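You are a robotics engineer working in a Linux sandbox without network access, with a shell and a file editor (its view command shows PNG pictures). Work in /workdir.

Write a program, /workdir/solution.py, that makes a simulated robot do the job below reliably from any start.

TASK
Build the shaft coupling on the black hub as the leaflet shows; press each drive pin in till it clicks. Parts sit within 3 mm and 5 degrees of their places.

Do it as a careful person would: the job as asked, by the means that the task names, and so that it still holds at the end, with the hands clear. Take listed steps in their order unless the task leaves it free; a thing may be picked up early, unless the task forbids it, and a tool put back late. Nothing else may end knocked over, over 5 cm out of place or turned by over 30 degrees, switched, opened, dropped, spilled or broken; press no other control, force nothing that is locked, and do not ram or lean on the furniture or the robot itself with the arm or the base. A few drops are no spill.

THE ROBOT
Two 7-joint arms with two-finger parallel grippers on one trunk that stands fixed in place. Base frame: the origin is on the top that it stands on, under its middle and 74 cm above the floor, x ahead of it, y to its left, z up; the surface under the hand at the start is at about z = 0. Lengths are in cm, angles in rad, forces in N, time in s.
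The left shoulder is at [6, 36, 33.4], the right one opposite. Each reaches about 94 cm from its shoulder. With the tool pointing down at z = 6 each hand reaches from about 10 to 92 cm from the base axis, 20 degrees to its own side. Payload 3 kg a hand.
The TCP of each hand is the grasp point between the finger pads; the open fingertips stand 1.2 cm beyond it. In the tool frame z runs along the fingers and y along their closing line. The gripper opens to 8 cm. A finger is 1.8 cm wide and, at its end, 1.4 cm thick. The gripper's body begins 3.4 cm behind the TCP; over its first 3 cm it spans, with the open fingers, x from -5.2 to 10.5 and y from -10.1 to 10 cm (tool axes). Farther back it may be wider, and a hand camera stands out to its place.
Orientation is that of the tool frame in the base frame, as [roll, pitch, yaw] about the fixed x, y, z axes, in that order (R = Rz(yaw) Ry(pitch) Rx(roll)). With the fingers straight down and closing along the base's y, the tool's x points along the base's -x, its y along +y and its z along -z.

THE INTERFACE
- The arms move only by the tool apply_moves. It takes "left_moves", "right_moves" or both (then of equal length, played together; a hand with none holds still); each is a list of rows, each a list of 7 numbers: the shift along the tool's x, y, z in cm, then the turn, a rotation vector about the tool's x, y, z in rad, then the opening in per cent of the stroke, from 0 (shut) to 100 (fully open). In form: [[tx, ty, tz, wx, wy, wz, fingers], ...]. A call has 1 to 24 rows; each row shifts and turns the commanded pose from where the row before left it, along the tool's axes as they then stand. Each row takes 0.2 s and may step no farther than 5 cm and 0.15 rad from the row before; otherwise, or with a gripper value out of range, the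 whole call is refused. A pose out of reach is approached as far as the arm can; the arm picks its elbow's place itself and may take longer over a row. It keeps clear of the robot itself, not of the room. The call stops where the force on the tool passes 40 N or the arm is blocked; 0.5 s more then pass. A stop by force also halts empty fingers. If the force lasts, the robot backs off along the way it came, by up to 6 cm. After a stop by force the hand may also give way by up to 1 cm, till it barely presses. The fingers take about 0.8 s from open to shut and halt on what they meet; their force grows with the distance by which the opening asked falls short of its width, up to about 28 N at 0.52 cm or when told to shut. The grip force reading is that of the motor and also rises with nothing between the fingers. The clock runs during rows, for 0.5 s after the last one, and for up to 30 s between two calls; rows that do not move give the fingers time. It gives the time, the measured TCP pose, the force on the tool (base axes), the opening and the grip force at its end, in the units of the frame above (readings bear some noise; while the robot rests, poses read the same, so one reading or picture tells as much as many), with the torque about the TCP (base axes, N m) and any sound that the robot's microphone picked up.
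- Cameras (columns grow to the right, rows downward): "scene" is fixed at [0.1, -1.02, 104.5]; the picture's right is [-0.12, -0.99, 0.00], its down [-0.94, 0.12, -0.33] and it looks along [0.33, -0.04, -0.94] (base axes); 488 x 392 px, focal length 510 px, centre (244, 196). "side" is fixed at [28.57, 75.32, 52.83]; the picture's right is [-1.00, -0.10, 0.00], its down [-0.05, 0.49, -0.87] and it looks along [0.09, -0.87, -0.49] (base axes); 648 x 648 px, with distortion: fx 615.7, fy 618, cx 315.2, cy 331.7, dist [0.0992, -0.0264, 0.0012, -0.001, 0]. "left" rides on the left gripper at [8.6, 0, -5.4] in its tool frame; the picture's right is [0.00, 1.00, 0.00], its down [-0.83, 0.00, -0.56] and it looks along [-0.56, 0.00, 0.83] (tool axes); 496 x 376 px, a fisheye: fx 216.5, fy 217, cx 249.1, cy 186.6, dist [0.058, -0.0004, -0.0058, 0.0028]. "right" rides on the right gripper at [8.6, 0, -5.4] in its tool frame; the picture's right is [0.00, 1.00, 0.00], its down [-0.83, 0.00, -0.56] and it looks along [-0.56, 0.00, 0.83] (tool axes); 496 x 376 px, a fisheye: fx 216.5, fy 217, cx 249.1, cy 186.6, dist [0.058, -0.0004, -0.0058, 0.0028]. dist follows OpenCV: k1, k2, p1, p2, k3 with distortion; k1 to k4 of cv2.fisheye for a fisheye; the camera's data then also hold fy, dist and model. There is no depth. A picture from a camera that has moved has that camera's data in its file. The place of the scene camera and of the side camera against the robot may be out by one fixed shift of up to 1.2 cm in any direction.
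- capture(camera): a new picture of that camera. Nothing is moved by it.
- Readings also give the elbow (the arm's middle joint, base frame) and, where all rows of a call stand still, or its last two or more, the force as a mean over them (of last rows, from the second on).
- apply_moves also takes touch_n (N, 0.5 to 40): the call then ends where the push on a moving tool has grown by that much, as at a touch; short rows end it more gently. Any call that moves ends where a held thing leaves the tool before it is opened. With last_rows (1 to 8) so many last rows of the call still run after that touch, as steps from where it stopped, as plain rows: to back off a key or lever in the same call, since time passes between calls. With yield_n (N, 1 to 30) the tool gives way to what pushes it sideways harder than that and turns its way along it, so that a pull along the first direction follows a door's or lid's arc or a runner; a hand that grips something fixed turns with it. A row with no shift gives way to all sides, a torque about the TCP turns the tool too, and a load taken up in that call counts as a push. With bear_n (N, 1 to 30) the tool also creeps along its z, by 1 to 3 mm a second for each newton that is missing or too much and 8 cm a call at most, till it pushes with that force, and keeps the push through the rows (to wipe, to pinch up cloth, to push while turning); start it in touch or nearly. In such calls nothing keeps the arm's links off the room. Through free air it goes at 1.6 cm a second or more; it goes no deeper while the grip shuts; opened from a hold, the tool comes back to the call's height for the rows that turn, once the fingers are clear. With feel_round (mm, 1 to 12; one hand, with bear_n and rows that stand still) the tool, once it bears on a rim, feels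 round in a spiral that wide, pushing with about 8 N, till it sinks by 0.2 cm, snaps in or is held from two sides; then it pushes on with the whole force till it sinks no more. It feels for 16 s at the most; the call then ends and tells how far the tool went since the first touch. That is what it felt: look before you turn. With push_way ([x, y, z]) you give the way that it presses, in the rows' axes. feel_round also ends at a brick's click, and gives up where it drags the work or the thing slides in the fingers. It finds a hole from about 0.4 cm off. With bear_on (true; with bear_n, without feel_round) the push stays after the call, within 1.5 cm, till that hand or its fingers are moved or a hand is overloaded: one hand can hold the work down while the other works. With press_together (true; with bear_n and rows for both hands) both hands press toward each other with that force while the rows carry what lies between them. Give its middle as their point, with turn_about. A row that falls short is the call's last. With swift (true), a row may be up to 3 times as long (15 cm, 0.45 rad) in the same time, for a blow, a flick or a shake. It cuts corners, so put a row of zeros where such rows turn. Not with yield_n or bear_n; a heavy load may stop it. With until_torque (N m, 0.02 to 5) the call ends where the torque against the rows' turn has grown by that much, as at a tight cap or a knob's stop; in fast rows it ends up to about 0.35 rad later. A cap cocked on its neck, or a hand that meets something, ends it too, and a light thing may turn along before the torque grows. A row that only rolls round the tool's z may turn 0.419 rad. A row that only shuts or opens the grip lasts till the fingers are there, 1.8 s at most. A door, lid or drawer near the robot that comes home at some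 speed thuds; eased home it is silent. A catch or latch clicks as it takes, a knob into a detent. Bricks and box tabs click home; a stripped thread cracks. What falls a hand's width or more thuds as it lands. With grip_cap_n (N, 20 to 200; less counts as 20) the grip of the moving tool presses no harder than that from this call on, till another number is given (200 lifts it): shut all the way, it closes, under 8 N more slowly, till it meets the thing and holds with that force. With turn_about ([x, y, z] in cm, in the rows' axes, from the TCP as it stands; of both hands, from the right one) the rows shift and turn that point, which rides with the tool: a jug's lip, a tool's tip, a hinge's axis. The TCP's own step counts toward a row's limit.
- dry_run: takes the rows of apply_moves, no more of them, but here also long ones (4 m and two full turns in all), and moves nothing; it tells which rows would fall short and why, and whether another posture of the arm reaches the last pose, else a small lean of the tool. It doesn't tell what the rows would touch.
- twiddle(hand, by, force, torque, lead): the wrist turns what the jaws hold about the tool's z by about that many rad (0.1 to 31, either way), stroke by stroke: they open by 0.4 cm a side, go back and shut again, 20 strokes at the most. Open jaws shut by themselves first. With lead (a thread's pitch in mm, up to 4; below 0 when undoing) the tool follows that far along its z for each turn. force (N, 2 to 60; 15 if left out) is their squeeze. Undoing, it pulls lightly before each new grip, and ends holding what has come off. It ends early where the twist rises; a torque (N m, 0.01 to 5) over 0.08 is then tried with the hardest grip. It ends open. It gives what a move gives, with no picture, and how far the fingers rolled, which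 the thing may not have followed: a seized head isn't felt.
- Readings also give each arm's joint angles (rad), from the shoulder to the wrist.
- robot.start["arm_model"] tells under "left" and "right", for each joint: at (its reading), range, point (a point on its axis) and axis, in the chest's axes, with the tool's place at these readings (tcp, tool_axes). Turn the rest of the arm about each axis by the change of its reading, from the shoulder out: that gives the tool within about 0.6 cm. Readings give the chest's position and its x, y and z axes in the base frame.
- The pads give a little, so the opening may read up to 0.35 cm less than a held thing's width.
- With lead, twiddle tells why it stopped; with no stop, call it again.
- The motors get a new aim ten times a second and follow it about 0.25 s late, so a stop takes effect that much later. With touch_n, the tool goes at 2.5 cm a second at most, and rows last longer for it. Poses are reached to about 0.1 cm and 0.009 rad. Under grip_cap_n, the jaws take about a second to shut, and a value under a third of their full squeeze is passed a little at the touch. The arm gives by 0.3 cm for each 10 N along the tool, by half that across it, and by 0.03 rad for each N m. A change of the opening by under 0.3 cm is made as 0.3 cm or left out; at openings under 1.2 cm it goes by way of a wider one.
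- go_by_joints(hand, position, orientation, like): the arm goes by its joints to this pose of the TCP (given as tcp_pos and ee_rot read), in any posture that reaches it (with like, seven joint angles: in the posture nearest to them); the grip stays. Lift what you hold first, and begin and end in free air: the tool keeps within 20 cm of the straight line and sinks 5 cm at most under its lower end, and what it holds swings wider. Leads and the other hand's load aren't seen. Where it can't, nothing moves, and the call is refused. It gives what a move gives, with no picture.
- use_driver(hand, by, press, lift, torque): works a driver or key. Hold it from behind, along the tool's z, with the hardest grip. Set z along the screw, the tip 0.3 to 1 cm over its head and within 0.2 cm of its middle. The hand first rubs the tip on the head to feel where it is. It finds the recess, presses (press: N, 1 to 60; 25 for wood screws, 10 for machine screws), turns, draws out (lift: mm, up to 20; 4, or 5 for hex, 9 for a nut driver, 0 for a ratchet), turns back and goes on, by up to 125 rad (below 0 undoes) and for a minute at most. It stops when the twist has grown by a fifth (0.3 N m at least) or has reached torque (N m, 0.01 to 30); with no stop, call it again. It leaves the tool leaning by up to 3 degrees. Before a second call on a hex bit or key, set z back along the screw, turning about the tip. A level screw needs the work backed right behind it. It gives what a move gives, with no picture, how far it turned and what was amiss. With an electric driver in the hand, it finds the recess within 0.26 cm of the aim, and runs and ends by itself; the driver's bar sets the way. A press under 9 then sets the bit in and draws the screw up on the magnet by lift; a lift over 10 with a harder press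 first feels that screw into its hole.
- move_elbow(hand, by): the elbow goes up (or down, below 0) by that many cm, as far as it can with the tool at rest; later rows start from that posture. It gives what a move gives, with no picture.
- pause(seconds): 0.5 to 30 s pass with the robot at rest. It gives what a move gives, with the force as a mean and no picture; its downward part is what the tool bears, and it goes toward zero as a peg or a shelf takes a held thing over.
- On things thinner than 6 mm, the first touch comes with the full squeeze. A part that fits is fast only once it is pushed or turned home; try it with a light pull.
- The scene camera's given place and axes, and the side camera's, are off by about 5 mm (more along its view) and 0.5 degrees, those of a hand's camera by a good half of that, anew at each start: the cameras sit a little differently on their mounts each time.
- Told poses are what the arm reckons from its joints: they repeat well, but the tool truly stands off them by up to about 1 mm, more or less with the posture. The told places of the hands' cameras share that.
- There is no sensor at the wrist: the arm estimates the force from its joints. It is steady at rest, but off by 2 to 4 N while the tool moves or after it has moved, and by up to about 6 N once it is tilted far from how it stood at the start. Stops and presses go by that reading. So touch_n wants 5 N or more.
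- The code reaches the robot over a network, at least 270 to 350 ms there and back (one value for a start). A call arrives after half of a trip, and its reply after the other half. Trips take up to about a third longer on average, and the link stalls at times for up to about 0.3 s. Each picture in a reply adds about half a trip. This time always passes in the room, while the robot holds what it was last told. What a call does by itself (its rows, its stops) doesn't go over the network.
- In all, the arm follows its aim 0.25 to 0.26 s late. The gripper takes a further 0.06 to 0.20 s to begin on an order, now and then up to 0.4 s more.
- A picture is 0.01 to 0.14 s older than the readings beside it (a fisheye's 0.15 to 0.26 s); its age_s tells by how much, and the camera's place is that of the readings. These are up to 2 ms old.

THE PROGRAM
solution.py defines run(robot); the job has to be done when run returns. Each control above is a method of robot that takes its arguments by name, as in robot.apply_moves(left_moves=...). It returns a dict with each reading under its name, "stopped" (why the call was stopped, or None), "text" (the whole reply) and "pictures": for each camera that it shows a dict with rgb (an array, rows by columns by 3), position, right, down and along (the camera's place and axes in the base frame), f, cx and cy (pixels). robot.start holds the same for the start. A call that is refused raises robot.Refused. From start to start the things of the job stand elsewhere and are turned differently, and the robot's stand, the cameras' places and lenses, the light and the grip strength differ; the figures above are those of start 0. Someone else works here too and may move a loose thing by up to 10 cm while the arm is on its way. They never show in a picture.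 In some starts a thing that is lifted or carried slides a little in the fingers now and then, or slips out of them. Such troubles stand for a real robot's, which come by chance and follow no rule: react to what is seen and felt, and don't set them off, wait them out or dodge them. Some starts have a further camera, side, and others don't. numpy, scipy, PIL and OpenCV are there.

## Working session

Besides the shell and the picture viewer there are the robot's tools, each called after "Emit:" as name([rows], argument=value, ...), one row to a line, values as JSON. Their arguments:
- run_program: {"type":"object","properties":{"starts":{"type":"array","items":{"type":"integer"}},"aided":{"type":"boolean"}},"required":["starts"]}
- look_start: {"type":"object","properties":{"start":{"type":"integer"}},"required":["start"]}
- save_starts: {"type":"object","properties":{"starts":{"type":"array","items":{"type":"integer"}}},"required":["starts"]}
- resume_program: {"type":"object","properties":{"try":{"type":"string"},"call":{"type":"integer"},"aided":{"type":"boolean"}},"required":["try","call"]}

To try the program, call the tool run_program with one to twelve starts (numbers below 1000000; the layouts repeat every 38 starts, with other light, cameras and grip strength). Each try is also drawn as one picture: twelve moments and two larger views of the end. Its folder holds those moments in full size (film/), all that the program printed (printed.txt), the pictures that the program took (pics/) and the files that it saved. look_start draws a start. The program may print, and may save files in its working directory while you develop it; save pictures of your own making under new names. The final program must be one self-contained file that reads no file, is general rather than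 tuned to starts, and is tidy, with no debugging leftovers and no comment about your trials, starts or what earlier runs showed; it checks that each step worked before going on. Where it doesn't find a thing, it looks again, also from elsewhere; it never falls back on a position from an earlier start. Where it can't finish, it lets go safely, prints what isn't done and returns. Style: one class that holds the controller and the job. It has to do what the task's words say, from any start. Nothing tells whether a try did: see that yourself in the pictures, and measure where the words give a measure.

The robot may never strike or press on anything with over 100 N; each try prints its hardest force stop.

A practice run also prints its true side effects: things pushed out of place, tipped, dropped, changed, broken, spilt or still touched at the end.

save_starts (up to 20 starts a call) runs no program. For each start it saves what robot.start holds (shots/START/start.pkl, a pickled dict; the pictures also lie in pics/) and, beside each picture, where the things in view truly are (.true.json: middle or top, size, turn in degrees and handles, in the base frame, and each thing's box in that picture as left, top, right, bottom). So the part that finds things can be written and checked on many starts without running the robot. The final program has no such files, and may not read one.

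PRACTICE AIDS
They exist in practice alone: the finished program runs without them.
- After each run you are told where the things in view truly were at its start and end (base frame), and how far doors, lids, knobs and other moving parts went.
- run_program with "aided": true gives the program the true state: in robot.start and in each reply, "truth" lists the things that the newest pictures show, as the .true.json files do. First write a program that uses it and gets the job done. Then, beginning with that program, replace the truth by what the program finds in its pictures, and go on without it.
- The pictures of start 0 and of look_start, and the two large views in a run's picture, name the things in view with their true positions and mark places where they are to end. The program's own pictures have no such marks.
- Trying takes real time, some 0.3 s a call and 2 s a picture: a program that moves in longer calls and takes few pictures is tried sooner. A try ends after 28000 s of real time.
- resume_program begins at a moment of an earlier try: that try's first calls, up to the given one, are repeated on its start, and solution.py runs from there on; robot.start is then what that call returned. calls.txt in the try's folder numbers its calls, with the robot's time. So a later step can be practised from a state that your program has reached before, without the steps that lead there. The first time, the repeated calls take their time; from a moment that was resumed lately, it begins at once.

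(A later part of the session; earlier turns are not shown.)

```bash
cd /workdir; ls; wc -l src/*; cat build.sh; cat src/a_head.py
```

```text
base.py
base2.py
build.sh
cam.py
core.py
e1.py
ed.py
exp.py
exp_build.py
fix3.npy
k0.py
kin.py
layouts.pkl
meas.py
off.py
pics
probe.pkl
proxy.py
racks.py
runs
sh.sh
shots
show.sh
slides.py
solution.py
src
src_v1
st.py
start0
t.py
t2.py
tools.py
tr.sh
v
  169 src/a_head.py
  154 src/a_vision.py
  259 src/b_motion.py
  181 src/c_see.py
   98 src/d_survey.py
   96 src/e_plan.py
  180 src/f_handle.py
  101 src/g_job.py
 1238 total
#!/bin/bash
# build.sh [extra files]: assemble solution.py from src/
cd /workdir
python3 - "$@" <<'PY'
import sys,glob
head=open('src/a_head.py').read(); i=head.index('\n\nclass CouplingBuilder')
s=head[:i]+open('src/a_vision.py').read()+head[i:]+''.join(open(f).read() for f in sorted(glob.glob('src/[b-y]_*.py')))
open('core.py','w').write(s)
for f in sys.argv[1:]: s+=open(f).read()
if len(sys.argv)>1: open('solution.py','w').write(s)
PY
"""Builds the pin-and-buffer shaft coupling on the black hub. Lengths in cm, angles in rad.

The hand cameras find the parts. Rings are picked from above and threaded under force guard. A pin lies
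flat, so one hand picks it up and gives it to the other, which takes its thick end and presses it home.
"""
from itertools import product
from types import SimpleNamespace as Record

import cv2
import numpy as np
from scipy.optimize import least_squares
from scipy.spatial.transform import Rotation

OTHER = {"left": "right", "right": "left"}
UP = np.array([0.0, 0.0, 1.0])
SIXTH = np.pi / 3
AZIMUTHS = np.arange(24) * np.pi / 12

# The arm: upper arm, forearm and wrist-to-TCP offsets, each in its own link's axes.
UPPER_ARM, FOREARM, HAND = np.array([[8.25, 0, 31.6], [-8.25, 0, 38.4], [-8.8, 0, 20.7]])
LENS = np.array([8.6, 0, -5.4])
STROKE, TIP = 8.0, 1.2
SELF_GUARD = 10.3  # the robot keeps its hands this far from a shoulder's axis

# The parts. The "cover" is the silver driven hub. `seat` is the height of a part's underside once it is
# fitted, `grip` that of the TCP over the underside, and `width` what the jaws close on.
FACE, BOLT_RADIUS, PIN_TOP = 3.8, 4.66, 6.85
PIN_SHANK, PIN_THIN, SPIGOT_TOP, BOSS_TOP, COVER_HOLE = 3.0, 0.5, 5.4, 4.6, 1.39
PARTS = {
    "hub": Record(radius=6.8, height=FACE, grip=5.45, width=2.4),
    "spacer": Record(radius=2.3, bore=1.22, height=0.9, seat=FACE, grip=1.4, width=4.6),
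    "pin": Record(radius=0.7, height=4.5, seat=PIN_TOP - 4.5, grip=4.3, width=1.4),
    "collar": Record(radius=1.2, bore=0.74, height=0.8, seat=FACE, grip=1.4, width=2.4),
    "buffer": Record(radius=1.3, bore=0.73, height=2.0, seat=FACE + 0.8, grip=2.0, width=2.6),
    "cover": Record(radius=6.8, bore=1.25, height=1.75, seat=FACE + 0.9, grip=3.6, width=5.0),
}
PIN = PARTS["pin"]
HOLES, CENTRE = range(6), 6
STEPS = [("spacer", CENTRE), *product(("pin", "collar", "buffer"), HOLES), ("cover", CENTRE)]
FREE_HEIGHT = 10.5
TILTS = (0.0, 0.25, -0.25, 0.5, -0.45, 0.65, -0.6, 0.8, 0.88, 0.95)
RACK_TOP, LEAFLET_TOP, LEAFLET_LEAN = 2.0, 27.0, 0.5
TABLE = Record(near=-5.0, far=79.0, side=62.0)
SURVEY = [(45, -14), (58, -40), (30, -42), (20, -14), (20, 14), (45, 14), (58, 40), (30, 42)]
SEARCH = [(x, y * side) for side in (-1, 1) for x, y in ((34, 8), (14, 8), (2, 18), (24, 26), (44, 28), (66, 34),
                                                          (66, 52), (44, 52), (22, 54))]


def turn_y(a):
    c, s, o = np.cos(a), np.sin(a), np.zeros_like(a)
    return np.stack([c, o, s, o, o + 1, o, -s, o, c], -1).reshape(np.shape(a) + (3, 3))


def turn_z(a):
    c, s, o = np.cos(a), np.sin(a), np.zeros_like(a)
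    return np.stack([c, -s, o, s, c, o, o, o, o + 1], -1).reshape(np.shape(a) + (3, 3))


def wrap(a, period=2 * np.pi):
    return (a + period / 2) % period - period / 2


def heading(a):
    return np.stack([np.cos(a), np.sin(a), np.zeros_like(a)], -1)


def at(xy, z=0.0):
    return np.array([xy[0], xy[1], z], float)


def apart(a, b):
    return float(np.hypot(a[0] - b[0], a[1] - b[1]))


def changed(record, **changes):
    return Record(**{**vars(record), **changes})


def downward(azimuth, tilt=0.0):
    """Tool axes with the fingers down and the camera toward azimuth; tilt raises the camera."""
    return turn_z(azimuth) @ np.diag([1.0, -1.0, -1.0]) @ turn_y(tilt)


def azimuth_of(axes):
    return float(np.arctan2(axes[0, 1], -axes[1, 1]))


def way_out(axes):
    """The way in which a hand leaves the table: back along its fingers and upward."""
    return (UP - axes[:, 2]) / np.linalg.norm(UP - axes[:, 2])


def circle(centre, radius, count=32):
    outward = heading(np.arange(count) * 2 * np.pi / count)
    return centre + radius * outward, outward


def block(xy, top, radius=0.0, half=(0.0, 0.0), yaw=0.0, bottom=-9.0, lean=0.0):
    """An obstacle: an upright box with rounded corners, leaning along its own x."""
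    return [xy[0], xy[1], yaw, half[0], half[1], radius, bottom, top, lean]


def gaps(balls, blocks):
    """For each set of balls (..., n, 4), the least distance to any of the blocks."""
    least = np.full(balls.shape[:-2], 99.0)
    low, high = balls[..., :3].reshape(-1, 3).min(0) - 12, balls[..., :3].reshape(-1, 3).max(0) + 12
    for x, y, yaw, hx, hy, radius, bottom, top, lean in blocks:
        span = np.hypot(hx, hy) + radius + abs(lean) * top
        if not (low[0] - span < x < high[0] + span and low[1] - span < y < high[1] + span and low[2] < top):
            continue
        dx, dy, z = balls[..., 0] - x, balls[..., 1] - y, balls[..., 2]
        u = (np.abs(dx * np.cos(yaw) + dy * np.sin(yaw) - lean * z) - hx) / np.hypot(1, lean)
        v = np.abs(dy * np.cos(yaw) - dx * np.sin(yaw)) - hy
        side = np.hypot(np.maximum(u, 0), np.maximum(v, 0)) + np.minimum(np.maximum(u, v), 0) - radius
        over = np.maximum(z - top, bottom - z)
        gap = np.hypot(np.maximum(side, 0), np.maximum(over, 0)) + np.minimum(np.maximum(side, over), 0)
        least = np.minimum(least, (gap - balls[..., 3]).min(-1))
    return least


def placed(balls, position, axes):
    """Tool-frame balls (n, 4) in the base frame, for one pose or a stack of poses."""
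    centres = np.asarray(position)[..., None, :] + balls[:, :3] @ np.swapaxes(axes, -1, -2)
    return np.concatenate([centres, np.broadcast_to(balls[:, 3:], centres.shape[:-1] + (1,))], -1)


def finger_balls(opening, sides=(-1, 1)):
    return np.array([[x, side * (opening / 2 + share * min(2.65, 1.4 + 0.35 * (TIP - z))), z, 0.0]
                     for z in (TIP, 0.5, -0.3, -1.2, -2.3, -3.4) for x in (-0.9, 0, 0.9)
                     for share in (0, 0.33, 0.67, 1) for side in sides])


def load_balls(load):
    """Points on the outside of a held part, in the tool frame."""
    part = PARTS[load.kind]
    points = np.concatenate([circle(z * UP, part.radius, 8 + 4 * int(part.radius))[0] for z in (0, part.height)])
    return placed(np.c_[points, np.zeros(len(points))], load.base, load.axes)


TOP = block((0, 0), 0, half=(200, 200), bottom=-99)
BODY = np.array([[x, y, z, 1.0] for x, z in ((-1.3, -4.4), (1.3, -4.4), (-2.2, -7), (2.2, -7), (-2.2, -9), (2.2, -9))
                 for y in np.linspace(-9.3, 9.3, 13)]
                + [[-4.7, y, z, 0.6] for y in (-1.5, 0, 1.5) for z in (-4.9, -6.3, -7.7, -9)]
                + [[8.4, y, -6.9, 2.1] for y in (-0.8, 0.8)]
                + [[6, 0, -9, 2], [0, 0, -13, 5.5], [0, 0, -18, 5.5], [0, 0, -24, 5.5]])


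class CouplingBuilder:
    """Drives the robot and does the job. A step that fails raises RuntimeError."""

    def __init__(self, robot):
        self.robot = robot
        self.reading = robot.start
        self.clicked = False
        self.arms = {}
        for hand in OTHER:
            model = robot.start["arm_model"][hand]
            way = np.sign(model["axis"][0][2])
            low, high = np.array(model["range"]).T
            self.arms[hand] = Record(
                shoulder=np.array(model["point"][0]) + robot.start["chest position"], low=low, high=high,
                signs=np.array([way, 1, way, 1, way, 1, way]), aim=self.pose(hand), opening=STROKE, load=None,
                parked=False, bad_poses=[], lens_fix=np.zeros(6), table_colour=np.array([80.0, 98.0, 83.0]))
            self.arms[hand].resting = self.arm_blocks(hand, self.easiest(hand, *self.rest_pose(hand))[0])
        self.parts = []
        self.hub = None
        self.stacks = [[] for _ in range(CENTRE + 1)]
        self.rack = []
        self.leaflet = block((70, 0), LEAFLET_TOP, half=(20, TABLE.side))
```

```bash
cd /workdir; cat src/a_vision.py
```

```text
def corrected(view, fix):
    """The view with its camera shifted and turned by a small correction in the camera's own axes."""
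    position, axes = view.told
    return changed(view, position=position + axes @ fix[:3], axes=axes @ Rotation.from_rotvec(fix[3:]).as_matrix())


def project(view, points):
    local = (points - view.position) @ view.axes
    off_axis = np.hypot(local[..., 0], local[..., 1]) + 1e-9
    angle = np.arctan2(off_axis, local[..., 2])
    radius = angle * np.polyval([*view.dist[::-1], 1], np.minimum(angle, 1.5) ** 2)
    return local[..., :2] * (radius / off_axis)[..., None] * view.focal + view.centre


def masked(view, *shapes):
    """The view with what the shapes (tool-frame balls) hide blanked out."""
    hidden = np.zeros(view.image.shape[:2], np.uint8)
    for balls in shapes:
        pixels = project(view, placed(balls, *view.tool)[:, :3])
        cv2.fillConvexPoly(hidden, cv2.convexHull(pixels.round().astype(np.int32)), 1)
    return changed(view, image=np.where(cv2.dilate(hidden, np.ones((3, 3)))[..., None], np.float32("nan"), view.image))


def sample(view, pixels):
    """Red, green and blue at the pixels, as multiples of the table's; NaN where the view shows nothing."""
    pixels = np.asarray(pixels, np.float32)
    flat = pixels if pixels.ndim == 3 else pixels.reshape(1, -1, 2)
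    values = cv2.remap(view.image, flat[..., 0], flat[..., 1], cv2.INTER_LINEAR, borderValue=(np.nan,) * 3)
    return np.moveaxis(values.reshape(pixels.shape[:-1] + (3,)), -1, 0)


def top_view(view, centre, half, z, cell):
    """A square of the level plane at height z: its points and which colours the view shows there."""
    x, y = (np.arange(max(c - half, low), max(min(c + half, high), low + 1), cell)
            for c, low, high in zip(centre, (TABLE.near, -TABLE.side), (TABLE.far, TABLE.side)))
    points = np.stack(np.meshgrid(x, y, [z], indexing="ij"), -1)[:, :, 0]
    return points, colours(view, points)


def colours(view, points):
    """Which materials show at the points, from colour ratios against the green top."""
    red, green, blue = sample(view, project(view, points))
    warm, cool, light = np.log(red / green), np.log(blue / green), np.log(green)
    grey = (warm > 0.09) & (warm < 0.36) & (cool > -0.02) & (warm + cool > 0.19)
    return Record(shown=np.isfinite(green), table=(np.abs(warm) < 0.1) & (np.abs(cool) < 0.09) & (light > -2),
                  pale=grey & (light > -0.3), dark=grey & (cool > 0.1) & (light <= -0.3), buffer=warm > 0.75,
                  collar=(warm > 0.12) & (cool < -0.16) & (cool < -0.95 * warm),
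                  wood=(warm > 0.25) & (warm < 0.8) & (cool < -0.3 * warm) & (cool > -0.95 * warm))


def stencil(cell, reach):
    steps = np.arange(-np.ceil(reach / cell), np.ceil(reach / cell) + 1) * cell
    return np.meshgrid(steps, steps, indexing="ij")


def share(mask, shape):
    """At every cell, the share of the stencil's shape that the mask fills."""
    return cv2.filter2D(mask.astype(np.float32), -1, shape.astype(np.float32) / shape.sum(), borderType=cv2.BORDER_CONSTANT)


def peaks(score, least, cells):
    """Cells where the score passes `least` and is the highest within so many cells, best first."""
    score = score.copy()
    while score.max() > least:
        i, j = np.unravel_index(score.argmax(), score.shape)
        yield i, j, float(score[i, j])
        cv2.circle(score, (int(j), int(i)), int(cells), -1.0, -1)


def largest_patch(mask, cells):
    """The largest connected part of a mask that is at least so many cells wide."""
    wide = cv2.morphologyEx(mask.astype(np.uint8), cv2.MORPH_OPEN, np.ones((cells, cells)))
    labels = cv2.connectedComponents(wide)[1]
    return labels == 1 + np.bincount(labels.ravel(), minlength=2)[1:].argmax()


def outline(view, xy, radius, bottom, top, count=32):
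    """The silhouette of an upright cylinder: its top rim on the far side, its foot on the near side."""
    points, outward = circle(at(xy), radius, count)
    points[:, 2] = np.where(((points - view.position) * outward).sum(1) > 0, top, bottom)
    return points, outward


def pin_outline(view, centre, way):
    """The bright part of a lying pin, `way` leading from its thick end to its thin one."""
    stations = np.r_[np.linspace(0.3, PIN_SHANK - 0.3, 7), np.linspace(PIN_SHANK + 0.3, PIN.height - 0.3, 4)]
    spine = centre + 0.12 * UP + np.outer(stations - PIN.height / 2, way)
    radii = np.where(stations < PIN_SHANK, PIN.radius, PIN_THIN)[:, None] * 0.88
    sight = centre - view.position
    across = np.cross(way, sight) / np.linalg.norm(np.cross(way, sight))
    points, outward = [spine + radii * across, spine - radii * across], [across + 0 * spine, -across + 0 * spine]
    angles = np.linspace(-0.7, 0.7, 5)[:, None]
    for sign, radius in ((-1, PIN.radius - 0.1), (1, PIN_THIN - 0.1)):
        end = centre + sign * way * (PIN.height / 2 - 0.05)
        points.append(end + radius * (np.cos(angles) * UP + np.sin(angles) * np.cross(UP, way)))
        outward.append(sign * way + 0 * angles)
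    return np.concatenate(points), np.concatenate(outward)


def box_outline(view, xy, yaw, half, top):
    """The silhouette of a box that stands on the table."""
    steps = np.array([-0.8, -0.6, -0.4, 0.4, 0.6, 0.8])
    local = np.array([(s, side, 0) for side in (-1, 1) for s in steps] + [(side, s, 0) for side in (-1, 1) for s in steps])
    points, outward = at(xy) + (local * at(half)) @ turn_z(yaw).T, np.trunc(local) @ turn_z(yaw).T
    points[:, 2] = np.where(((points - view.position) * outward).sum(1) > 0, top, 0)
    return points, outward


def ink(name, red, green, blue):
    """A quantity that is high on a material and low on what surrounds it."""
    if name == "grey":
        return np.clip(np.log(red * blue / green ** 2) / 0.36, 0, 1)
    if name == "wood":
        return np.clip(np.log(red / green) / 0.45, 0, 1)
    return {"light": green, "shade": -green, "buffer": red - green, "collar": (red + green) / 2 - blue}[name]


def edge_near(view, points, outward, material, reach):
    """Where the ink falls off most steeply near each outline point."""
    pixels = project(view, points)
    ways = project(view, points + 0.02 * outward) - pixels
    ways /= np.linalg.norm(ways, axis=1, keepdims=True)
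    steps = np.arange(-reach - 0.75, reach + 0.8, 0.25)
    profile = ink(material, *sample(view, pixels[:, None] + steps[:, None] * ways[:, None]))
    fall = np.nan_to_num(profile[:, :-6] - profile[:, 6:])
    best = fall[:, 1:-1].argmax(1) + 1
    before, peak, after = (fall[np.arange(len(best)), best + k] for k in (-1, 0, 1))
    offset = steps[best + 3] + 0.125 * np.clip((before - after) / np.minimum(before - 2 * peak + after, -1e-6), -1, 1)
    shown = np.isfinite(profile[:, np.abs(steps) < 2.3]).all(1)
    return Record(pixels=pixels + offset[:, None] * ways, ways=ways, shown=shown,
                  found=shown & (peak > 0.15) & (peak >= np.maximum(before, after)))


def fit_edges(model, guess, spread, reaches=(5, 3, 2, 2)):
    """Fits model(x) -> [(view, points, outward, material)] to the edges in the pictures.

    Returns x and how well it fits, from 0 to 1."""
    x = guess = np.array(guess, float)
    for reach in reaches:
        edges = [edge_near(*outline, reach) for outline in model(x)]

        def misses(x):
            return np.concatenate([((project(view, points) - edge.pixels) * edge.ways).sum(1)[edge.found]
                                   for (view, points, _, _), edge in zip(model(x), edges)])

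        def residuals(x):
            miss = misses(x) * 4 / reach
            return np.r_[reach / 4 * np.sign(miss) * np.sqrt(np.log1p(miss ** 2)), 0.3 * (x - guess) / spread]

        x = least_squares(residuals, x, x_scale=spread, max_nfev=12).x
    shown = np.concatenate([edge.shown for edge in edges])
    return x, np.exp(-misses(x) ** 2).sum() / max(shown.sum(), 0.4 * len(shown))
```

```bash
cd /workdir; cat src/b_motion.py
```

```text
    # ------------------------------------------------------------------ kinematics

    def pose(self, hand):
        axes = Rotation.from_euler("xyz", self.reading[hand + "_ee_rot"]).as_matrix()
        return np.array(self.reading[hand + "_tcp_pos"], float), axes

    def joints(self, hand):
        return np.array(self.reading[hand + "_joint angles"], float)

    def forward(self, hand, joints):
        """TCP, tool axes and balls along the links, for one posture or a stack of them."""
        arm = self.arms[hand]
        q = np.moveaxis(np.asarray(joints) * arm.signs, -1, 0)
        upper = turn_z(q[0]) @ turn_y(q[1]) @ turn_z(q[2])
        fore = upper @ turn_y(q[3])
        palm = fore @ turn_z(q[4]) @ turn_y(q[5])
        elbow = arm.shoulder + upper @ UPPER_ARM
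        wrist = elbow + fore @ FOREARM
        centres = np.stack([(arm.shoulder + elbow) / 2] + [elbow + (wrist - elbow) * k / 4 for k in range(5)], -2)
        links = np.concatenate([centres, np.full(centres.shape[:-1] + (1,), 8.0)], -1)
        return wrist + palm @ HAND, palm @ turn_z(q[6]), links

    def postures(self, hand, position, axes):
        """The postures that reach a pose, found by sweeping the last joint."""
        arm = self.arms[hand]
        q7 = np.linspace(arm.low[6], arm.high[6], 96) * arm.signs[6]
        palm = axes @ turn_z(-q7)
        reach = position - palm @ HAND - arm.shoulder
        a, b = np.linalg.norm(UPPER_ARM), np.linalg.norm(FOREARM)
        with np.errstate(invalid="ignore"):
            q4 = (np.arctan2(UPPER_ARM[0], UPPER_ARM[2]) - np.arctan2(FOREARM[0], FOREARM[2])
                  + np.arccos(((reach ** 2).sum(-1) - a * a - b * b) / (2 * a * b)))
            seen = turn_y(-q4) @ UPPER_ARM + FOREARM
            u, v, w = np.einsum("nij,ni->jn", palm, reach)
            spread = np.arccos(seen[:, 2] / np.hypot(u, w))
        found = []
        for flip in (1, -1):
            q6 = wrap(np.arctan2(-u, w) + flip * spread)
            q5 = wrap(np.arctan2(0, seen[:, 0]) - np.arctan2(v, u * np.cos(q6) + w * np.sin(q6)))
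            upper = palm @ turn_y(-q6) @ turn_z(-q5) @ turn_y(-q4)
            for e in (1, -1):
                found.append(np.stack([np.arctan2(e * upper[:, 1, 2], e * upper[:, 0, 2]),
                                       e * np.arccos(np.clip(upper[:, 2, 2], -1, 1)),
                                       np.arctan2(e * upper[:, 2, 1], -e * upper[:, 2, 0]), q4, q5, q6, q7], -1))
        found = np.concatenate(found) * arm.signs
        return found[((found > arm.low + 0.08) & (found < arm.high - 0.08)).all(1)]

    def easiest(self, hand, position, axes, near=None):
        """The least strained posture for a pose and its strain, or (None, inf)."""
        arm = self.arms[hand]
        q = self.postures(hand, position, axes)
        if not len(q):
            return None, np.inf
        slack = np.minimum(q - arm.low, arm.high - q)
        strain = q[:, 2] ** 2 + 0.5 * q[:, 4] ** 2 + (np.maximum(0, 0.6 - slack) ** 2) @ [8, 8, 8, 4, 8, 8, 8]
        best = (strain if near is None else strain + 5 * ((q - near) ** 2).sum(1)).argmin()
        return q[best], strain[best]

    # ------------------------------------------------------------------ obstacles

    def fixtures(self):
        """The robot's mast and arm bases, the wall, the leaflet and the rack."""
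        blocks = [block((0, 0), 8, 5.3), block((-2.5, 0), 12.3, half=(9.6, 2.8), bottom=9.5),
                  block((1.7, 0), 100, 2.5, lean=-0.17), block((TABLE.far + 20, 0), 200, half=(20, 200)), self.leaflet]
        for arm in self.arms.values():
            blocks.append(block(arm.shoulder - [6, 0, 0], 14, 9, half=(4.8, 0)))
            blocks.append(block(arm.shoulder, 42, 8))
        return blocks + self.rack

    def site(self, index, hub=None):
        """Where one of the six holes, or the centre, of the hub lies."""
        hub = hub or self.hub
        return hub.xy + (index != CENTRE) * BOLT_RADIUS * heading(hub.yaw + index * SIXTH)[:2]

    def stack_blocks(self, stacks, hub=None):
        return [block(self.site(index, hub), PARTS[kind].seat + PARTS[kind].height, PARTS[kind].radius)
                for index, stack in enumerate(stacks) for kind in stack]

    def part_blocks(self, part):
        shape = PARTS[part.kind]
        if part.kind == "pin":
            return [block(part.xy, 2 * PIN.radius, 0.2, (PIN.height / 2 - 0.2, PIN.radius - 0.2), part.yaw)]
        blocks = [block(part.xy, shape.height, shape.radius)]
        if part.kind in ("hub", "cover"):
            blocks.append(block(part.xy, SPIGOT_TOP if part.kind == "hub" else BOSS_TOP, shape.width / 2))
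        return blocks

    def hub_blocks(self):
        return self.part_blocks(self.hub) + self.stack_blocks(self.stacks) if self.hub else []

    def obstacles(self, without=None):
        blocks = self.fixtures() + ([] if without is self.hub else self.hub_blocks())
        return blocks + [b for part in self.parts if part is not without for b in self.part_blocks(part)]

    def arm_blocks(self, hand, joints):
        """An arm as an obstacle for the other one."""
        position, axes, links = self.forward(hand, joints)
        balls = np.concatenate([links, placed(BODY[:-6:4], position, axes), placed(BODY[-5:], position, axes)])
        return ([block(self.arms[hand].shoulder, 42, 13.5, bottom=20)]
                + [block(b, b[2] + b[3], b[3], bottom=b[2] - b[3]) for b in balls])

    def tool_balls(self, hand):
        arm = self.arms[hand]
        return np.concatenate([BODY, finger_balls(arm.opening)] + ([load_balls(arm.load)] if arm.load else []))

    def costs(self, hand, positions, axes, fingers, blocks, approach=6.0):
        """How awkward it is to come along the fingers into each of the poses; inf where it cannot be done."""
        way = [positions - back * axes[:, :, 2] for back in np.arange(0, approach + 1, 2.0)]
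        other = self.arms[OTHER[hand]].resting
        guarded = [block(arm.shoulder, 42, SELF_GUARD) for arm in self.arms.values()] + other
        finger_gap = np.min([gaps(placed(fingers, point, axes), blocks) for point in way[:3]], 0)
        body_gap = np.min([gaps(placed(BODY, point, axes), blocks + guarded) for point in way[::2]], 0)
        body_gap = np.minimum(body_gap, 0.35 + gaps(placed(BODY, positions, axes), [TOP]))
        possible = (finger_gap > 0.12) & (body_gap > 0.5)
        for position, turned in self.arms[hand].bad_poses:
            possible &= (np.linalg.norm(positions - position, axis=1) > 7) | (np.abs(axes - turned).max((1, 2)) > 0.2)
        costs = np.where(possible, 3 * np.maximum(0, 1 - finger_gap) + np.maximum(0, 2 - body_gap), np.inf)
        for points in way[::3]:
            for k in np.flatnonzero(np.isfinite(costs)):
                q, strain = self.easiest(hand, points[k], axes[k])
                natural = q is not None and q[2] ** 2 + 0.5 * q[4] ** 2 < 1.5
                clear = natural and gaps(self.forward(hand, q)[2][2:], self.fixtures() + other) > 0.3
                costs[k] += strain / len(way[::3]) if clear else np.inf
        return costs

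    # ------------------------------------------------------------------ motion

    def holds(self, hand, width):
        """Whether the jaws bear on something that wide. Rubber makes them flutter, so a bad reading is repeated."""
        for _ in range(3):
            if abs(self.reading[hand + "_width"] - width + 0.2) < 0.4 and self.reading[hand + "_grip_force"] > 3:
                return True
            self.reading = self.robot.pause(seconds=0.7)
        return False

    def take_reply(self, hand, reply):
        """Keeps the readings; tells whether the hand got where it was sent."""
        arm = self.arms[hand]
        self.reading = reply
        self.clicked |= any(sound in reply["text"] for sound in ("snap", "click"))
        arm.parked = False
        if "out of reach" in reply["text"]:
            arm.bad_poses.append(arm.aim)
            arm.aim = self.pose(hand)
            raise RuntimeError(f"the {hand} arm falls short of its goal")
        if reply["stopped"]:
            arm.aim = self.pose(hand)
        if arm.load and not self.holds(hand, arm.load.grasp.width):
            kind, arm.load = arm.load.kind, None
            raise RuntimeError(f"the {kind} slipped out of the {hand} hand")
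        return not reply["stopped"]

    def move(self, hand, position=None, axes=None, step=4.0, rest=0, **options):
        """Straight line to a pose; tells whether it ran through."""
        arm = self.arms[hand]
        start, turned = arm.aim
        position = start if position is None else np.asarray(position, float)
        axes = turned if axes is None else axes
        turn = Rotation.from_matrix(turned.T @ axes).as_rotvec()
        count = int(np.ceil(max(np.linalg.norm(position - start) / step, np.linalg.norm(turn) / 0.12, 1e-6)))
        fingers = 100 * arm.opening / STROKE
        rows = []
        for _ in range(count):
            rows.append([*(turned.T @ (position - start) / count).tolist(), *(turn / count).tolist(), fingers])
            turned = turned @ Rotation.from_rotvec(turn / count).as_matrix()
        rows += [[0, 0, 0, 0, 0, 0, fingers]] * rest
        arm.aim = position, axes
        for first in range(0, len(rows), 24):
            if not self.take_reply(hand, self.robot.apply_moves(**{hand + "_moves": rows[first:first + 24]}, **options)):
                return False
        if "bear_n" in options:
            arm.aim = self.pose(hand)
        return True

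    def withdraw(self, hand, z=FREE_HEIGHT):
        """Back along the fingers up to a height."""
        position, axes = self.arms[hand].aim
        back = -axes[:, 2] if axes[2, 2] < -0.5 else UP
        if position[2] < z - 0.1 and not self.move(hand, position + back * (z - position[2]) / back[2], step=2.5):
            raise RuntimeError(f"the {hand} hand is caught on something")

    def set_fingers(self, hand, opening, **options):
        self.arms[hand].opening = float(np.clip(opening, 0, STROKE))
        self.move(hand, **options)
        return self.reading[hand + "_width"]

    def way_is_clear(self, hand, postures, blocks, room):
        """Whether a way by the joints keeps so much room; less will do near ends that have less."""
        path = np.concatenate([np.linspace(a, b, int(np.abs(b - a).max() / 0.03) + 3)
                               for a, b in zip(postures, postures[1:])])
        position, axes, links = self.forward(hand, path)
        from_start, from_goal = (np.linalg.norm(position - position[k], axis=1) for k in (0, -1))
        for balls in (placed(self.tool_balls(hand), position, axes), links[:, 2:]):
            gap = gaps(balls, blocks)
            near_ends = np.minimum(gap[0] + room / 20 * from_start, gap[-1] + room / 20 * from_goal) - 0.3
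            if (gap < np.minimum(room, near_ends)).any():
                return False
        return True

    def follow(self, hand, start, goal):
        """One leg by the joints. A leg that the robot refuses is halved, or if short, made in a straight line."""
        position, axes, _ = self.forward(hand, goal)
        try:
            reply = self.robot.go_by_joints(hand=hand, position=position.tolist(), like=goal.tolist(),
                                            orientation=Rotation.from_matrix(axes).as_euler("xyz").tolist())
        except self.robot.Refused:
            if np.abs(goal - start).max() > 0.6 or np.linalg.norm(position - self.pose(hand)[0]) > 14:
                self.follow(hand, start, (start + goal) / 2)
                self.follow(hand, (start + goal) / 2, goal)
                return
            arrived = self.move(hand, position, axes, step=2.5)
        else:
            self.arms[hand].aim = position, axes
            arrived = self.take_reply(hand, reply)
        if not arrived:
            raise RuntimeError(f"the {hand} arm was stopped on its way: {self.reading['stopped']}")

    def route(self, hand, position, axes):
        """Postures that lead through free air to a pose, over higher points if need be; None if there is no way."""
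        start, here = self.joints(hand), self.pose(hand)
        goal, _ = self.easiest(hand, position, axes)
        blocks = self.obstacles() + self.arm_blocks(OTHER[hand], self.joints(OTHER[hand])) + [TOP]
        high_point, _ = self.easiest(hand, at((40, self.arms[hand].shoulder[1] / 2), 30), downward(np.pi))
        low_ways = (0, 0, False), (0, 6, False), (6, 0, False), (6, 6, False)
        high_ways = (0, 14, False), (14, 0, False), (14, 14, False), (0, 0, True), (14, 14, True), (25, 25, True)
        ways = [*product((3.0, 1.5), low_ways), *product((3.0, 1.5), high_ways), *product([0.6], low_ways + high_ways)]
        for room, (out_here, out_there, detour) in ways * (goal is not None):
            route = [start]
            if out_here:
                route.append(self.easiest(hand, here[0] + out_here * way_out(here[1]), here[1], start)[0])
            if detour:
                route.append(high_point)
            if out_there:
                route.append(self.easiest(hand, position + out_there * way_out(axes), axes, goal)[0])
            route = [q for q in route if q is not None] + [goal]
            if self.way_is_clear(hand, route, blocks, room):
                return route
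        return None

    def travel(self, hand, position, axes, alone=True):
        """Goes to a pose, by default after the other arm has made way."""
        if alone:
            self.park(OTHER[hand])
        route = self.route(hand, position, axes)
        if not route:
            self.arms[hand].bad_poses.append((position, axes))
            raise RuntimeError(f"the {hand} arm finds no way to {np.round(position)}")
        for start, goal in zip(route, route[1:]):
            self.follow(hand, start, goal)

    def rest_pose(self, hand):
        side = np.sign(self.arms[hand].shoulder[1])
        return at(self.arms[hand].shoulder + [32, 22 * side, 0], 44), downward(np.pi + 0.5 * side)

    def park(self, hand):
        if not self.arms[hand].parked:
            self.travel(hand, *self.rest_pose(hand), alone=False)
            self.arms[hand].parked = True
```

```bash
cd /workdir; cat src/c_see.py src/d_survey.py
```

```text
    # ------------------------------------------------------------------ seeing

    def view_of(self, hand, picture):
        """A hand camera's picture with the hand blanked out; `bare` still shows what the hand holds."""
        arm = self.arms[hand]
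        rgb = cv2.GaussianBlur(picture["rgb"].astype(np.float32), (0, 0), 0.6) + 4
        green = (rgb[..., 1] > 1.05 * np.maximum(rgb[..., 0], rgb[..., 2])) & (rgb[..., 1] > 30)
        if green.sum() > 3000:
            arm.table_colour = np.median(rgb[green], 0)
        axes = Rotation.from_matrix(np.transpose([picture[k] for k in ("right", "down", "along")])).as_matrix()
        view = Record(hand=hand, tool=self.pose(hand), told=(np.array(picture["position"], float), axes),
                      dist=np.array(picture["dist"]), image=(rgb / arm.table_colour).astype(np.float32),
                      focal=np.array([picture["f"], picture["fy"]]), centre=np.array([picture["cx"], picture["cy"]]))
        palm = np.array([[x, y, z, 0] for x, z in ((2.6, -3.2), (4, -6)) for y in np.linspace(-11, 11, 7)])
        opening = self.reading[hand + "_width"]
        bare = masked(corrected(view, arm.lens_fix), palm, finger_balls(opening, [-1]), finger_balls(opening, [1]))
        return changed(masked(bare, load_balls(arm.load)) if arm.load else bare, bare=bare)

    def look(self, hand):
        return self.view_of(hand, self.robot.capture(camera=hand)["pictures"][hand])

    def look_at(self, hands, target, distance, tilt=0.0, azimuth=None, aim=0.22):
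        """Takes a picture of a point, as nearly from the wanted pose as the arms allow.

        `aim` is the least angle between the fingers and the line of sight."""
        azimuths = AZIMUTHS + (azimuth or 0.0)
        for more_tilt, farther in ((0, 1), (0, 1.3), (0.3, 1.1), (0.3, 1.5), (0.6, 1.2), (0.6, 1.7), (-0.4, 1.5)):
            axes, angle = downward(azimuths, tilt + more_tilt), max(aim, 0.55 * (tilt + more_tilt))
            positions = target - axes @ (LENS + distance * farther * np.array([-np.sin(angle), 0, np.cos(angle)]))
            options = []
            for hand in hands:
                costs = self.costs(hand, positions, axes, self.tool_balls(hand)[len(BODY):] + [0, 0, 0, 1],
                                   self.obstacles(), approach=0)
                costs += (azimuth is not None) * 8 * np.abs(wrap(AZIMUTHS)) + apart(self.arms[hand].shoulder, target) / 20
                options += [(cost, hand, k) for k, cost in enumerate(costs) if np.isfinite(cost) and positions[k, 2] > 5]
            for _, hand, k in sorted(options)[:3]:
                self.park(OTHER[hand])
                if self.route(hand, positions[k], axes[k]):
                    self.travel(hand, positions[k], axes[k])
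                    return self.look(hand)
        raise RuntimeError(f"no hand can look at {np.round(target)}")

    def spot_discs(self, view, kind):
        """The black hub or the cover in a view, as a list of at most one part."""
        cell = 0.25
        points, seen = top_view(view, view.position, 1.1 * view.position[2] + 8, PARTS[kind].height, cell)
        mask = seen.dark if kind == "hub" else seen.pale
        r = np.hypot(*stencil(cell, 8.6))
        around = (r > 7.5) & (r < 8.5)
        score = (share(mask, ((r > 6.1) & (r < 6.7)) | ((r > 2.4) & (r < 3.1))) - share(mask, around)
                 - (share(seen.table, around) < 0.4))
        for i, j, _ in peaks(score, 0.55, 40):
            angles = np.arange(120) * np.pi / 60
            rings = points[i, j] + np.multiply.outer(BOLT_RADIUS + np.linspace(-0.7, 0.7, 5), heading(angles))
            found = colours(view, rings)
            holes = found.shown & ~(found.dark if kind == "hub" else found.pale)
            sixfold = (holes * np.exp(6j * angles)).mean()
            if abs(sixfold) > 0.06:
                return [Record(kind=kind, xy=points[i, j, :2], yaw=np.angle(sixfold) / 6)]
        return []

    def spot_parts(self, view):
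        """The loose parts that a view shows on the table."""
        cell = 0.125
        points, seen = top_view(view, view.position, 1.1 * view.position[2] + 3, 0.8, cell)
        x, y = stencil(cell, 3.4)
        r = np.hypot(x, y)
        parts = self.spot_discs(view, "cover")
        for kind, mask, margin in (("spacer", seen.pale, 0.5), ("collar", seen.collar, 0.45), ("buffer", seen.buffer, 0.8)):
            ring = PARTS[kind]
            wall = (r > ring.bore + 0.1) & (r < ring.radius - 0.05)
            around = (r > ring.radius + margin) & (r < ring.radius + margin + 0.5)
            score = share(mask, wall) - share(mask, around) - (share(seen.table, around) < 0.4)
            if kind == "spacer":
                score -= share(mask, r < 0.8)
            parts += [Record(kind=kind, xy=points[i, j, :2], yaw=0.0) for i, j, _ in peaks(score, 0.6, 2.2 / cell)]
        scores, yaws = [], np.arange(12) * np.pi / 12
        for yaw in yaws:
            along, across = np.abs(x * np.cos(yaw) + y * np.sin(yaw)), np.abs(y * np.cos(yaw) - x * np.sin(yaw))
            outside = np.maximum(along - PIN.height / 2, across - 0.6)
            scores.append(share(seen.pale, outside < -0.05) - share(seen.pale, (outside > 0.25) & (outside < 0.8)))
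        score = np.max(scores, 0) - (share(seen.table, (r > 2.4) & (r < 3.2)) < 0.4)
        for i, j, _ in peaks(score, 0.6, 1.5 / cell):
            pin = Record(kind="pin", xy=points[i, j, :2], yaw=yaws[np.argmax([s[i, j] for s in scores])])
            spine = points[i, j] + np.outer(np.linspace(-2, 2, 9), heading(pin.yaw))
            beside = [colours(view, spine + side * heading(pin.yaw + np.pi / 2)).pale.mean() for side in (-1.3, 1.3)]
            beyond = colours(view, points[i, j] + np.outer([-3.1, 3.1], heading(pin.yaw))).pale
            taken = any(gaps(np.r_[pin.xy, 0.5, 0][None], self.part_blocks(p)) < 0.4 for p in parts)
            if max(beside) < 0.5 and not beyond.all() and not taken:
                parts.append(pin)
        parts = [p for p in parts if p.kind == "cover" or self.in_sight(view, p.xy)]
        return [p for p in (self.measure([view], p) for p in parts) if p.fit > 0.5]

    def in_sight(self, view, xy, z=0.8):
        """Whether a place on the table shows in the view, not too slantwise and not hidden."""
        point = at(xy, z)
        sight = view.position - point
        if apart(view.position, xy) > 1.25 * sight[2] or abs(xy[1]) > TABLE.side - 2:
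            return False
        ray = point + np.outer(np.arange(0, 1, 0.5 / np.linalg.norm(sight)), sight)
        return (colours(view, circle(point, 2.0, 12)[0]).shown.all()
                and gaps(np.c_[ray, np.zeros(len(ray))], self.fixtures() + self.hub_blocks()) > -0.1)

    def note(self, view):
        """Brings the list of loose parts up to date with a view."""
        seen, kept = self.spot_parts(view), []
        for old in self.parts:
            new = self.nearest(seen, old.kind, old.xy, 1.8)
            if new:
                seen = [part for part in seen if part is not new]
                if old.kind == "cover":
                    new.yaw = old.yaw + wrap(new.yaw - old.yaw, SIXTH)
                if new.range < old.range + 8:
                    vars(old).update(vars(new))
            patch = np.concatenate([circle(at(old.xy, 0.6), r * PARTS[old.kind].radius, 12)[0] for r in (0.5, 0.9)])
            bare = self.in_sight(view, old.xy) and colours(view, patch).table.mean() > 0.85
            replaced = any(apart(p.xy, old.xy) < (1.2 if p.kind != old.kind else 2 * PARTS[p.kind].radius - 0.5) for p in seen)
            if new or not (bare or replaced):
                kept.append(old)
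        self.parts = kept + seen

    @staticmethod
    def nearest(parts, kind, xy, within):
        near = [part for part in parts if part.kind == kind and apart(part.xy, xy) < within]
        return min(near, key=lambda part: apart(part.xy, xy), default=None)

    def part_outlines(self, view, kind, xy, yaw, rise=0.0):
        shape = PARTS[kind]
        if kind == "pin":
            return [(view, *pin_outline(view, at(xy, PIN.radius + rise), heading(yaw)), "grey")]
        if kind == "hub":
            outlines = [(view, *outline(view, xy, 6.66, rise + FACE - 0.4, rise + FACE, 48), "grey")]
            for index in HOLES:
                outlines += self.stack_outlines(view, self.site(index, Record(xy=xy, yaw=yaw)), self.stacks[index], rise)
            return outlines + self.part_outlines(view, "spacer", xy, 0, rise + FACE)[:len(self.stacks[CENTRE])]
        if kind == "cover":
            outlines = [(view, *outline(view, xy, shape.radius, rise, rise + shape.height, 48), "grey")]
            for index in HOLES:
                centre = at(self.site(index, Record(xy=xy, yaw=yaw)), rise + shape.height)
                outlines.append((view, *circle(centre, COVER_HOLE, 16), "shade"))
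            return outlines
        if kind == "buffer":
            return [(view, *outline(view, xy, shape.radius, rise + 0.25, rise + shape.height - 0.25), "buffer")]
        top, material = at(xy, rise + shape.height), "light" if kind == "spacer" else kind
        bore, outward = circle(top, shape.bore + 0.03, 16)
        return [(view, *circle(top, shape.radius - 0.03), material), (view, bore, -outward, material)]

    def stack_outlines(self, view, xy, stack, rise):
        """The edges of one of the hub's holes with what has been fitted there."""
        rim = at(xy, rise + FACE + 0.1)
        if not stack:
            return [(view, *circle(rim, 0.875, 16), "light"), (view, *circle(rim, 0.553, 16), "shade")]
        top = (view, *circle(at(xy, rise + PIN_TOP - 0.08), PIN.radius - 0.03, 16), "light")
        near_side = heading(np.arctan2(*(view.position - rim)[1::-1]) + np.linspace(-1.6, 1.6, 10))
        if stack[-1] == "buffer":
            return self.part_outlines(view, "buffer", xy, 0, rise + PARTS["buffer"].seat)
        if stack[-1] == "collar":
            collar = PARTS["collar"]
            return [top, (view, at(xy, rise + FACE + collar.height) + (collar.radius - 0.03) * near_side, near_side, "collar")]
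        return [top, (view, rim + 0.875 * near_side, near_side, "light")]

    def measure(self, views, part):
        """The part fitted to its edges in the views, and how far it lies off the reckoned height where they tell."""
        fits = []
        large = part.kind in ("hub", "cover")
        for yaw in (part.yaw, part.yaw + np.pi)[:1 + (part.kind == "pin" and len(views) == 1)]:
            fits.append(fit_edges(lambda x: [o for v in views for o in self.part_outlines(v, part.kind, x[:2], *x[2:])],
                                  [*part.xy, yaw, 0], [0.5, 0.5, 0.2, 0.15 if len(views) > 1 or large else 0.001],
                                  (7, 4, 2.5, 2) if large else (4, 2.5, 2)))
        x, fit = max(fits, key=lambda f: f[1])
        return changed(part, xy=x[:2], yaw=x[2], rise=x[3], fit=fit, range=np.linalg.norm(views[0].position - at(x)))

    def measure_load(self, view):
        """How the part in a hand sits against where it is thought to be, in its own axes: shift, turn and fit."""
        load = self.arms[view.hand].load
        base, axes = view.tool[0] + view.tool[1] @ load.base, view.tool[1] @ load.axes
        own = changed(view.bare, position=axes.T @ (view.position - base), axes=axes.T @ view.axes)
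        x, fit = fit_edges(lambda x: self.part_outlines(own, load.kind, x[:2], x[3], x[2]), np.zeros(4),
                           [0.1, 0.1, 0.2, 0.03], (8, 5, 3, 2))
        return x[:3], x[3], fit

    # ------------------------------------------------------------------ the lie of the table

    def sweep(self, spots, height, enough=lambda: False):
        views = []
        for spot in spots:
            try:
                views.append(self.look_at(OTHER, at(spot), height, tilt=0.55, aim=0.55))
            except RuntimeError:
                continue
            if self.hub:
                self.note(views[-1])
            if enough():
                break
        return views

    def survey(self):
        """Finds the hub, the fixtures and the parts, and calibrates both cameras on the hub."""
        for hand in OTHER:
            self.withdraw(hand, 40)
        views = self.sweep(SURVEY, 40)
        self.find_fixtures(views)
        self.find_hub(views)
        for view in views:
            self.note(view)
        for hand in OTHER:
            self.calibrate(hand)
        self.parts = []
        views = [corrected(view, self.arms[view.hand].lens_fix) for view in views]
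        self.find_fixtures(views)
        for view in views:
            self.note(view)

    def find_fixtures(self, views):
        """The leaflet is the large patch where no view shows the table; the rack is the wood."""
        cell = 0.25
        grids = [[top_view(view, (0, 0), 100, z, cell) for view in views] for z in (0, RACK_TOP)]
        points = grids[0][0][0][..., :2]
        covered = ~np.any([seen.table for _, seen in grids[0]], 0)
        wood = np.sum([seen.wood for _, seen in grids[1]], 0) > 0.5 * np.sum([seen.shown for _, seen in grids[1]], 0)
        rack = largest_patch(wood & (points[..., 0] < 50), 3)
        if rack.sum() * cell ** 2 > 30:
            centre, sides, angle = cv2.minAreaRect(points[rack].astype(np.float32))
            near = [view for view in views if apart(view.position, centre) < 35]
            x, _ = fit_edges(lambda x: [(v, *box_outline(v, x[:2], x[2], x[3:], RACK_TOP), "wood") for v in near or views],
                             [*centre, np.radians(angle + 90 * (sides[0] > sides[1])), *(np.sort(sides) / 2 - 0.3)],
                             [0.5, 0.5, 0.1, 0.5, 0.5], (8, 5, 3, 2))
            self.rack = [block(x[:2], RACK_TOP, half=x[3:], yaw=x[2]), block(x[:2], 0.8, half=(0.9, x[4] + 1.9), yaw=x[2])]
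        for view in views:
            for cover in self.spot_discs(view, "cover"):
                covered &= np.linalg.norm(points - cover.xy, axis=-1) > PARTS["cover"].radius + 0.5
        leaflet = largest_patch(covered & (np.abs(points[..., 0] - 58) < 14) & (np.abs(points[..., 1]) < 55), 25)
        if leaflet.sum() * cell ** 2 > 100:
            (front, right), left = points[leaflet].min(0), points[leaflet][:, 1].max()
            self.leaflet = block((front + 19.5, (left + right) / 2), LEAFLET_TOP, half=(20, (left - right) / 2 + 0.5),
                                 lean=LEAFLET_LEAN)

    def find_hub(self, views):
        """Takes the hub from the view that shows it best; looks again from other places if none does."""
        for spots in ([], SURVEY, SEARCH):
            views = views + self.sweep(spots, 36)
            found = [self.measure([view], hub) for view in views for hub in self.spot_discs(view, "hub")]
            found = [hub for hub in found if hub.fit > 0.35]
            if found:
                hub = min(found, key=lambda hub: hub.range)
                self.hub = changed(hub, yaw=self.hub.yaw + wrap(hub.yaw - self.hub.yaw, SIXTH)) if self.hub else hub
                return
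        raise RuntimeError("the black hub is nowhere to be seen")

    def look_at_hub(self, hand, azimuth=None, distance=15, tilt=0.0, aim=0.22):
        """Measures the hub afresh with one hand's camera, and follows it if it has been moved."""
        for _ in range(4):
            view = self.look_at([hand], at(self.hub.xy, FACE), distance, tilt, azimuth, aim)
            guesses = [self.hub] + [changed(hub, yaw=self.hub.yaw + wrap(hub.yaw - self.hub.yaw, SIXTH))
                                    for hub in self.spot_discs(view, "hub") if apart(hub.xy, self.hub.xy) > 0.3]
            hub = max((self.measure([view], guess) for guess in guesses), key=lambda hub: hub.fit)
            if hub.fit < 0.4:
                self.find_hub([self.look_at([hand], at(self.hub.xy), 36, 0.55, aim=0.55)])
                continue
            moved, self.hub = apart(hub.xy, self.hub.xy), hub
            if moved < 1.0:
                return view
        raise RuntimeError("the black hub cannot be made out")

    def calibrate(self, hand):
        """Finds how the camera truly sits on its hand, from pictures of the hub from several sides."""
        for _ in range(3):
            views = [self.look_at_hub(hand, distance=24, tilt=0.5, aim=0.5)]
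            first = azimuth_of(views[0].tool[1])
            views += [self.look_at_hub(hand, first + turn, distance) for turn, distance in ((1.4, 16), (0, 14), (-1.4, 16))]
            x, fit = fit_edges(lambda x: [o for v in views for o in self.part_outlines(corrected(v, x[4:]), "hub", x[:2], *x[2:4])],
                               [*self.hub.xy, self.hub.yaw, 0, *np.zeros(6)],
                               [0.5, 0.5, 0.1, 0.03, 0.3, 0.3, 0.3, 0.005, 0.005, 0.005], (8, 5, 3, 2, 2))
            if fit > 0.7:
                self.arms[hand].lens_fix = x[4:]
                self.hub = changed(self.hub, xy=x[:2], yaw=x[2], rise=x[3])
                return
        raise RuntimeError(f"the {hand} camera cannot be calibrated")
```

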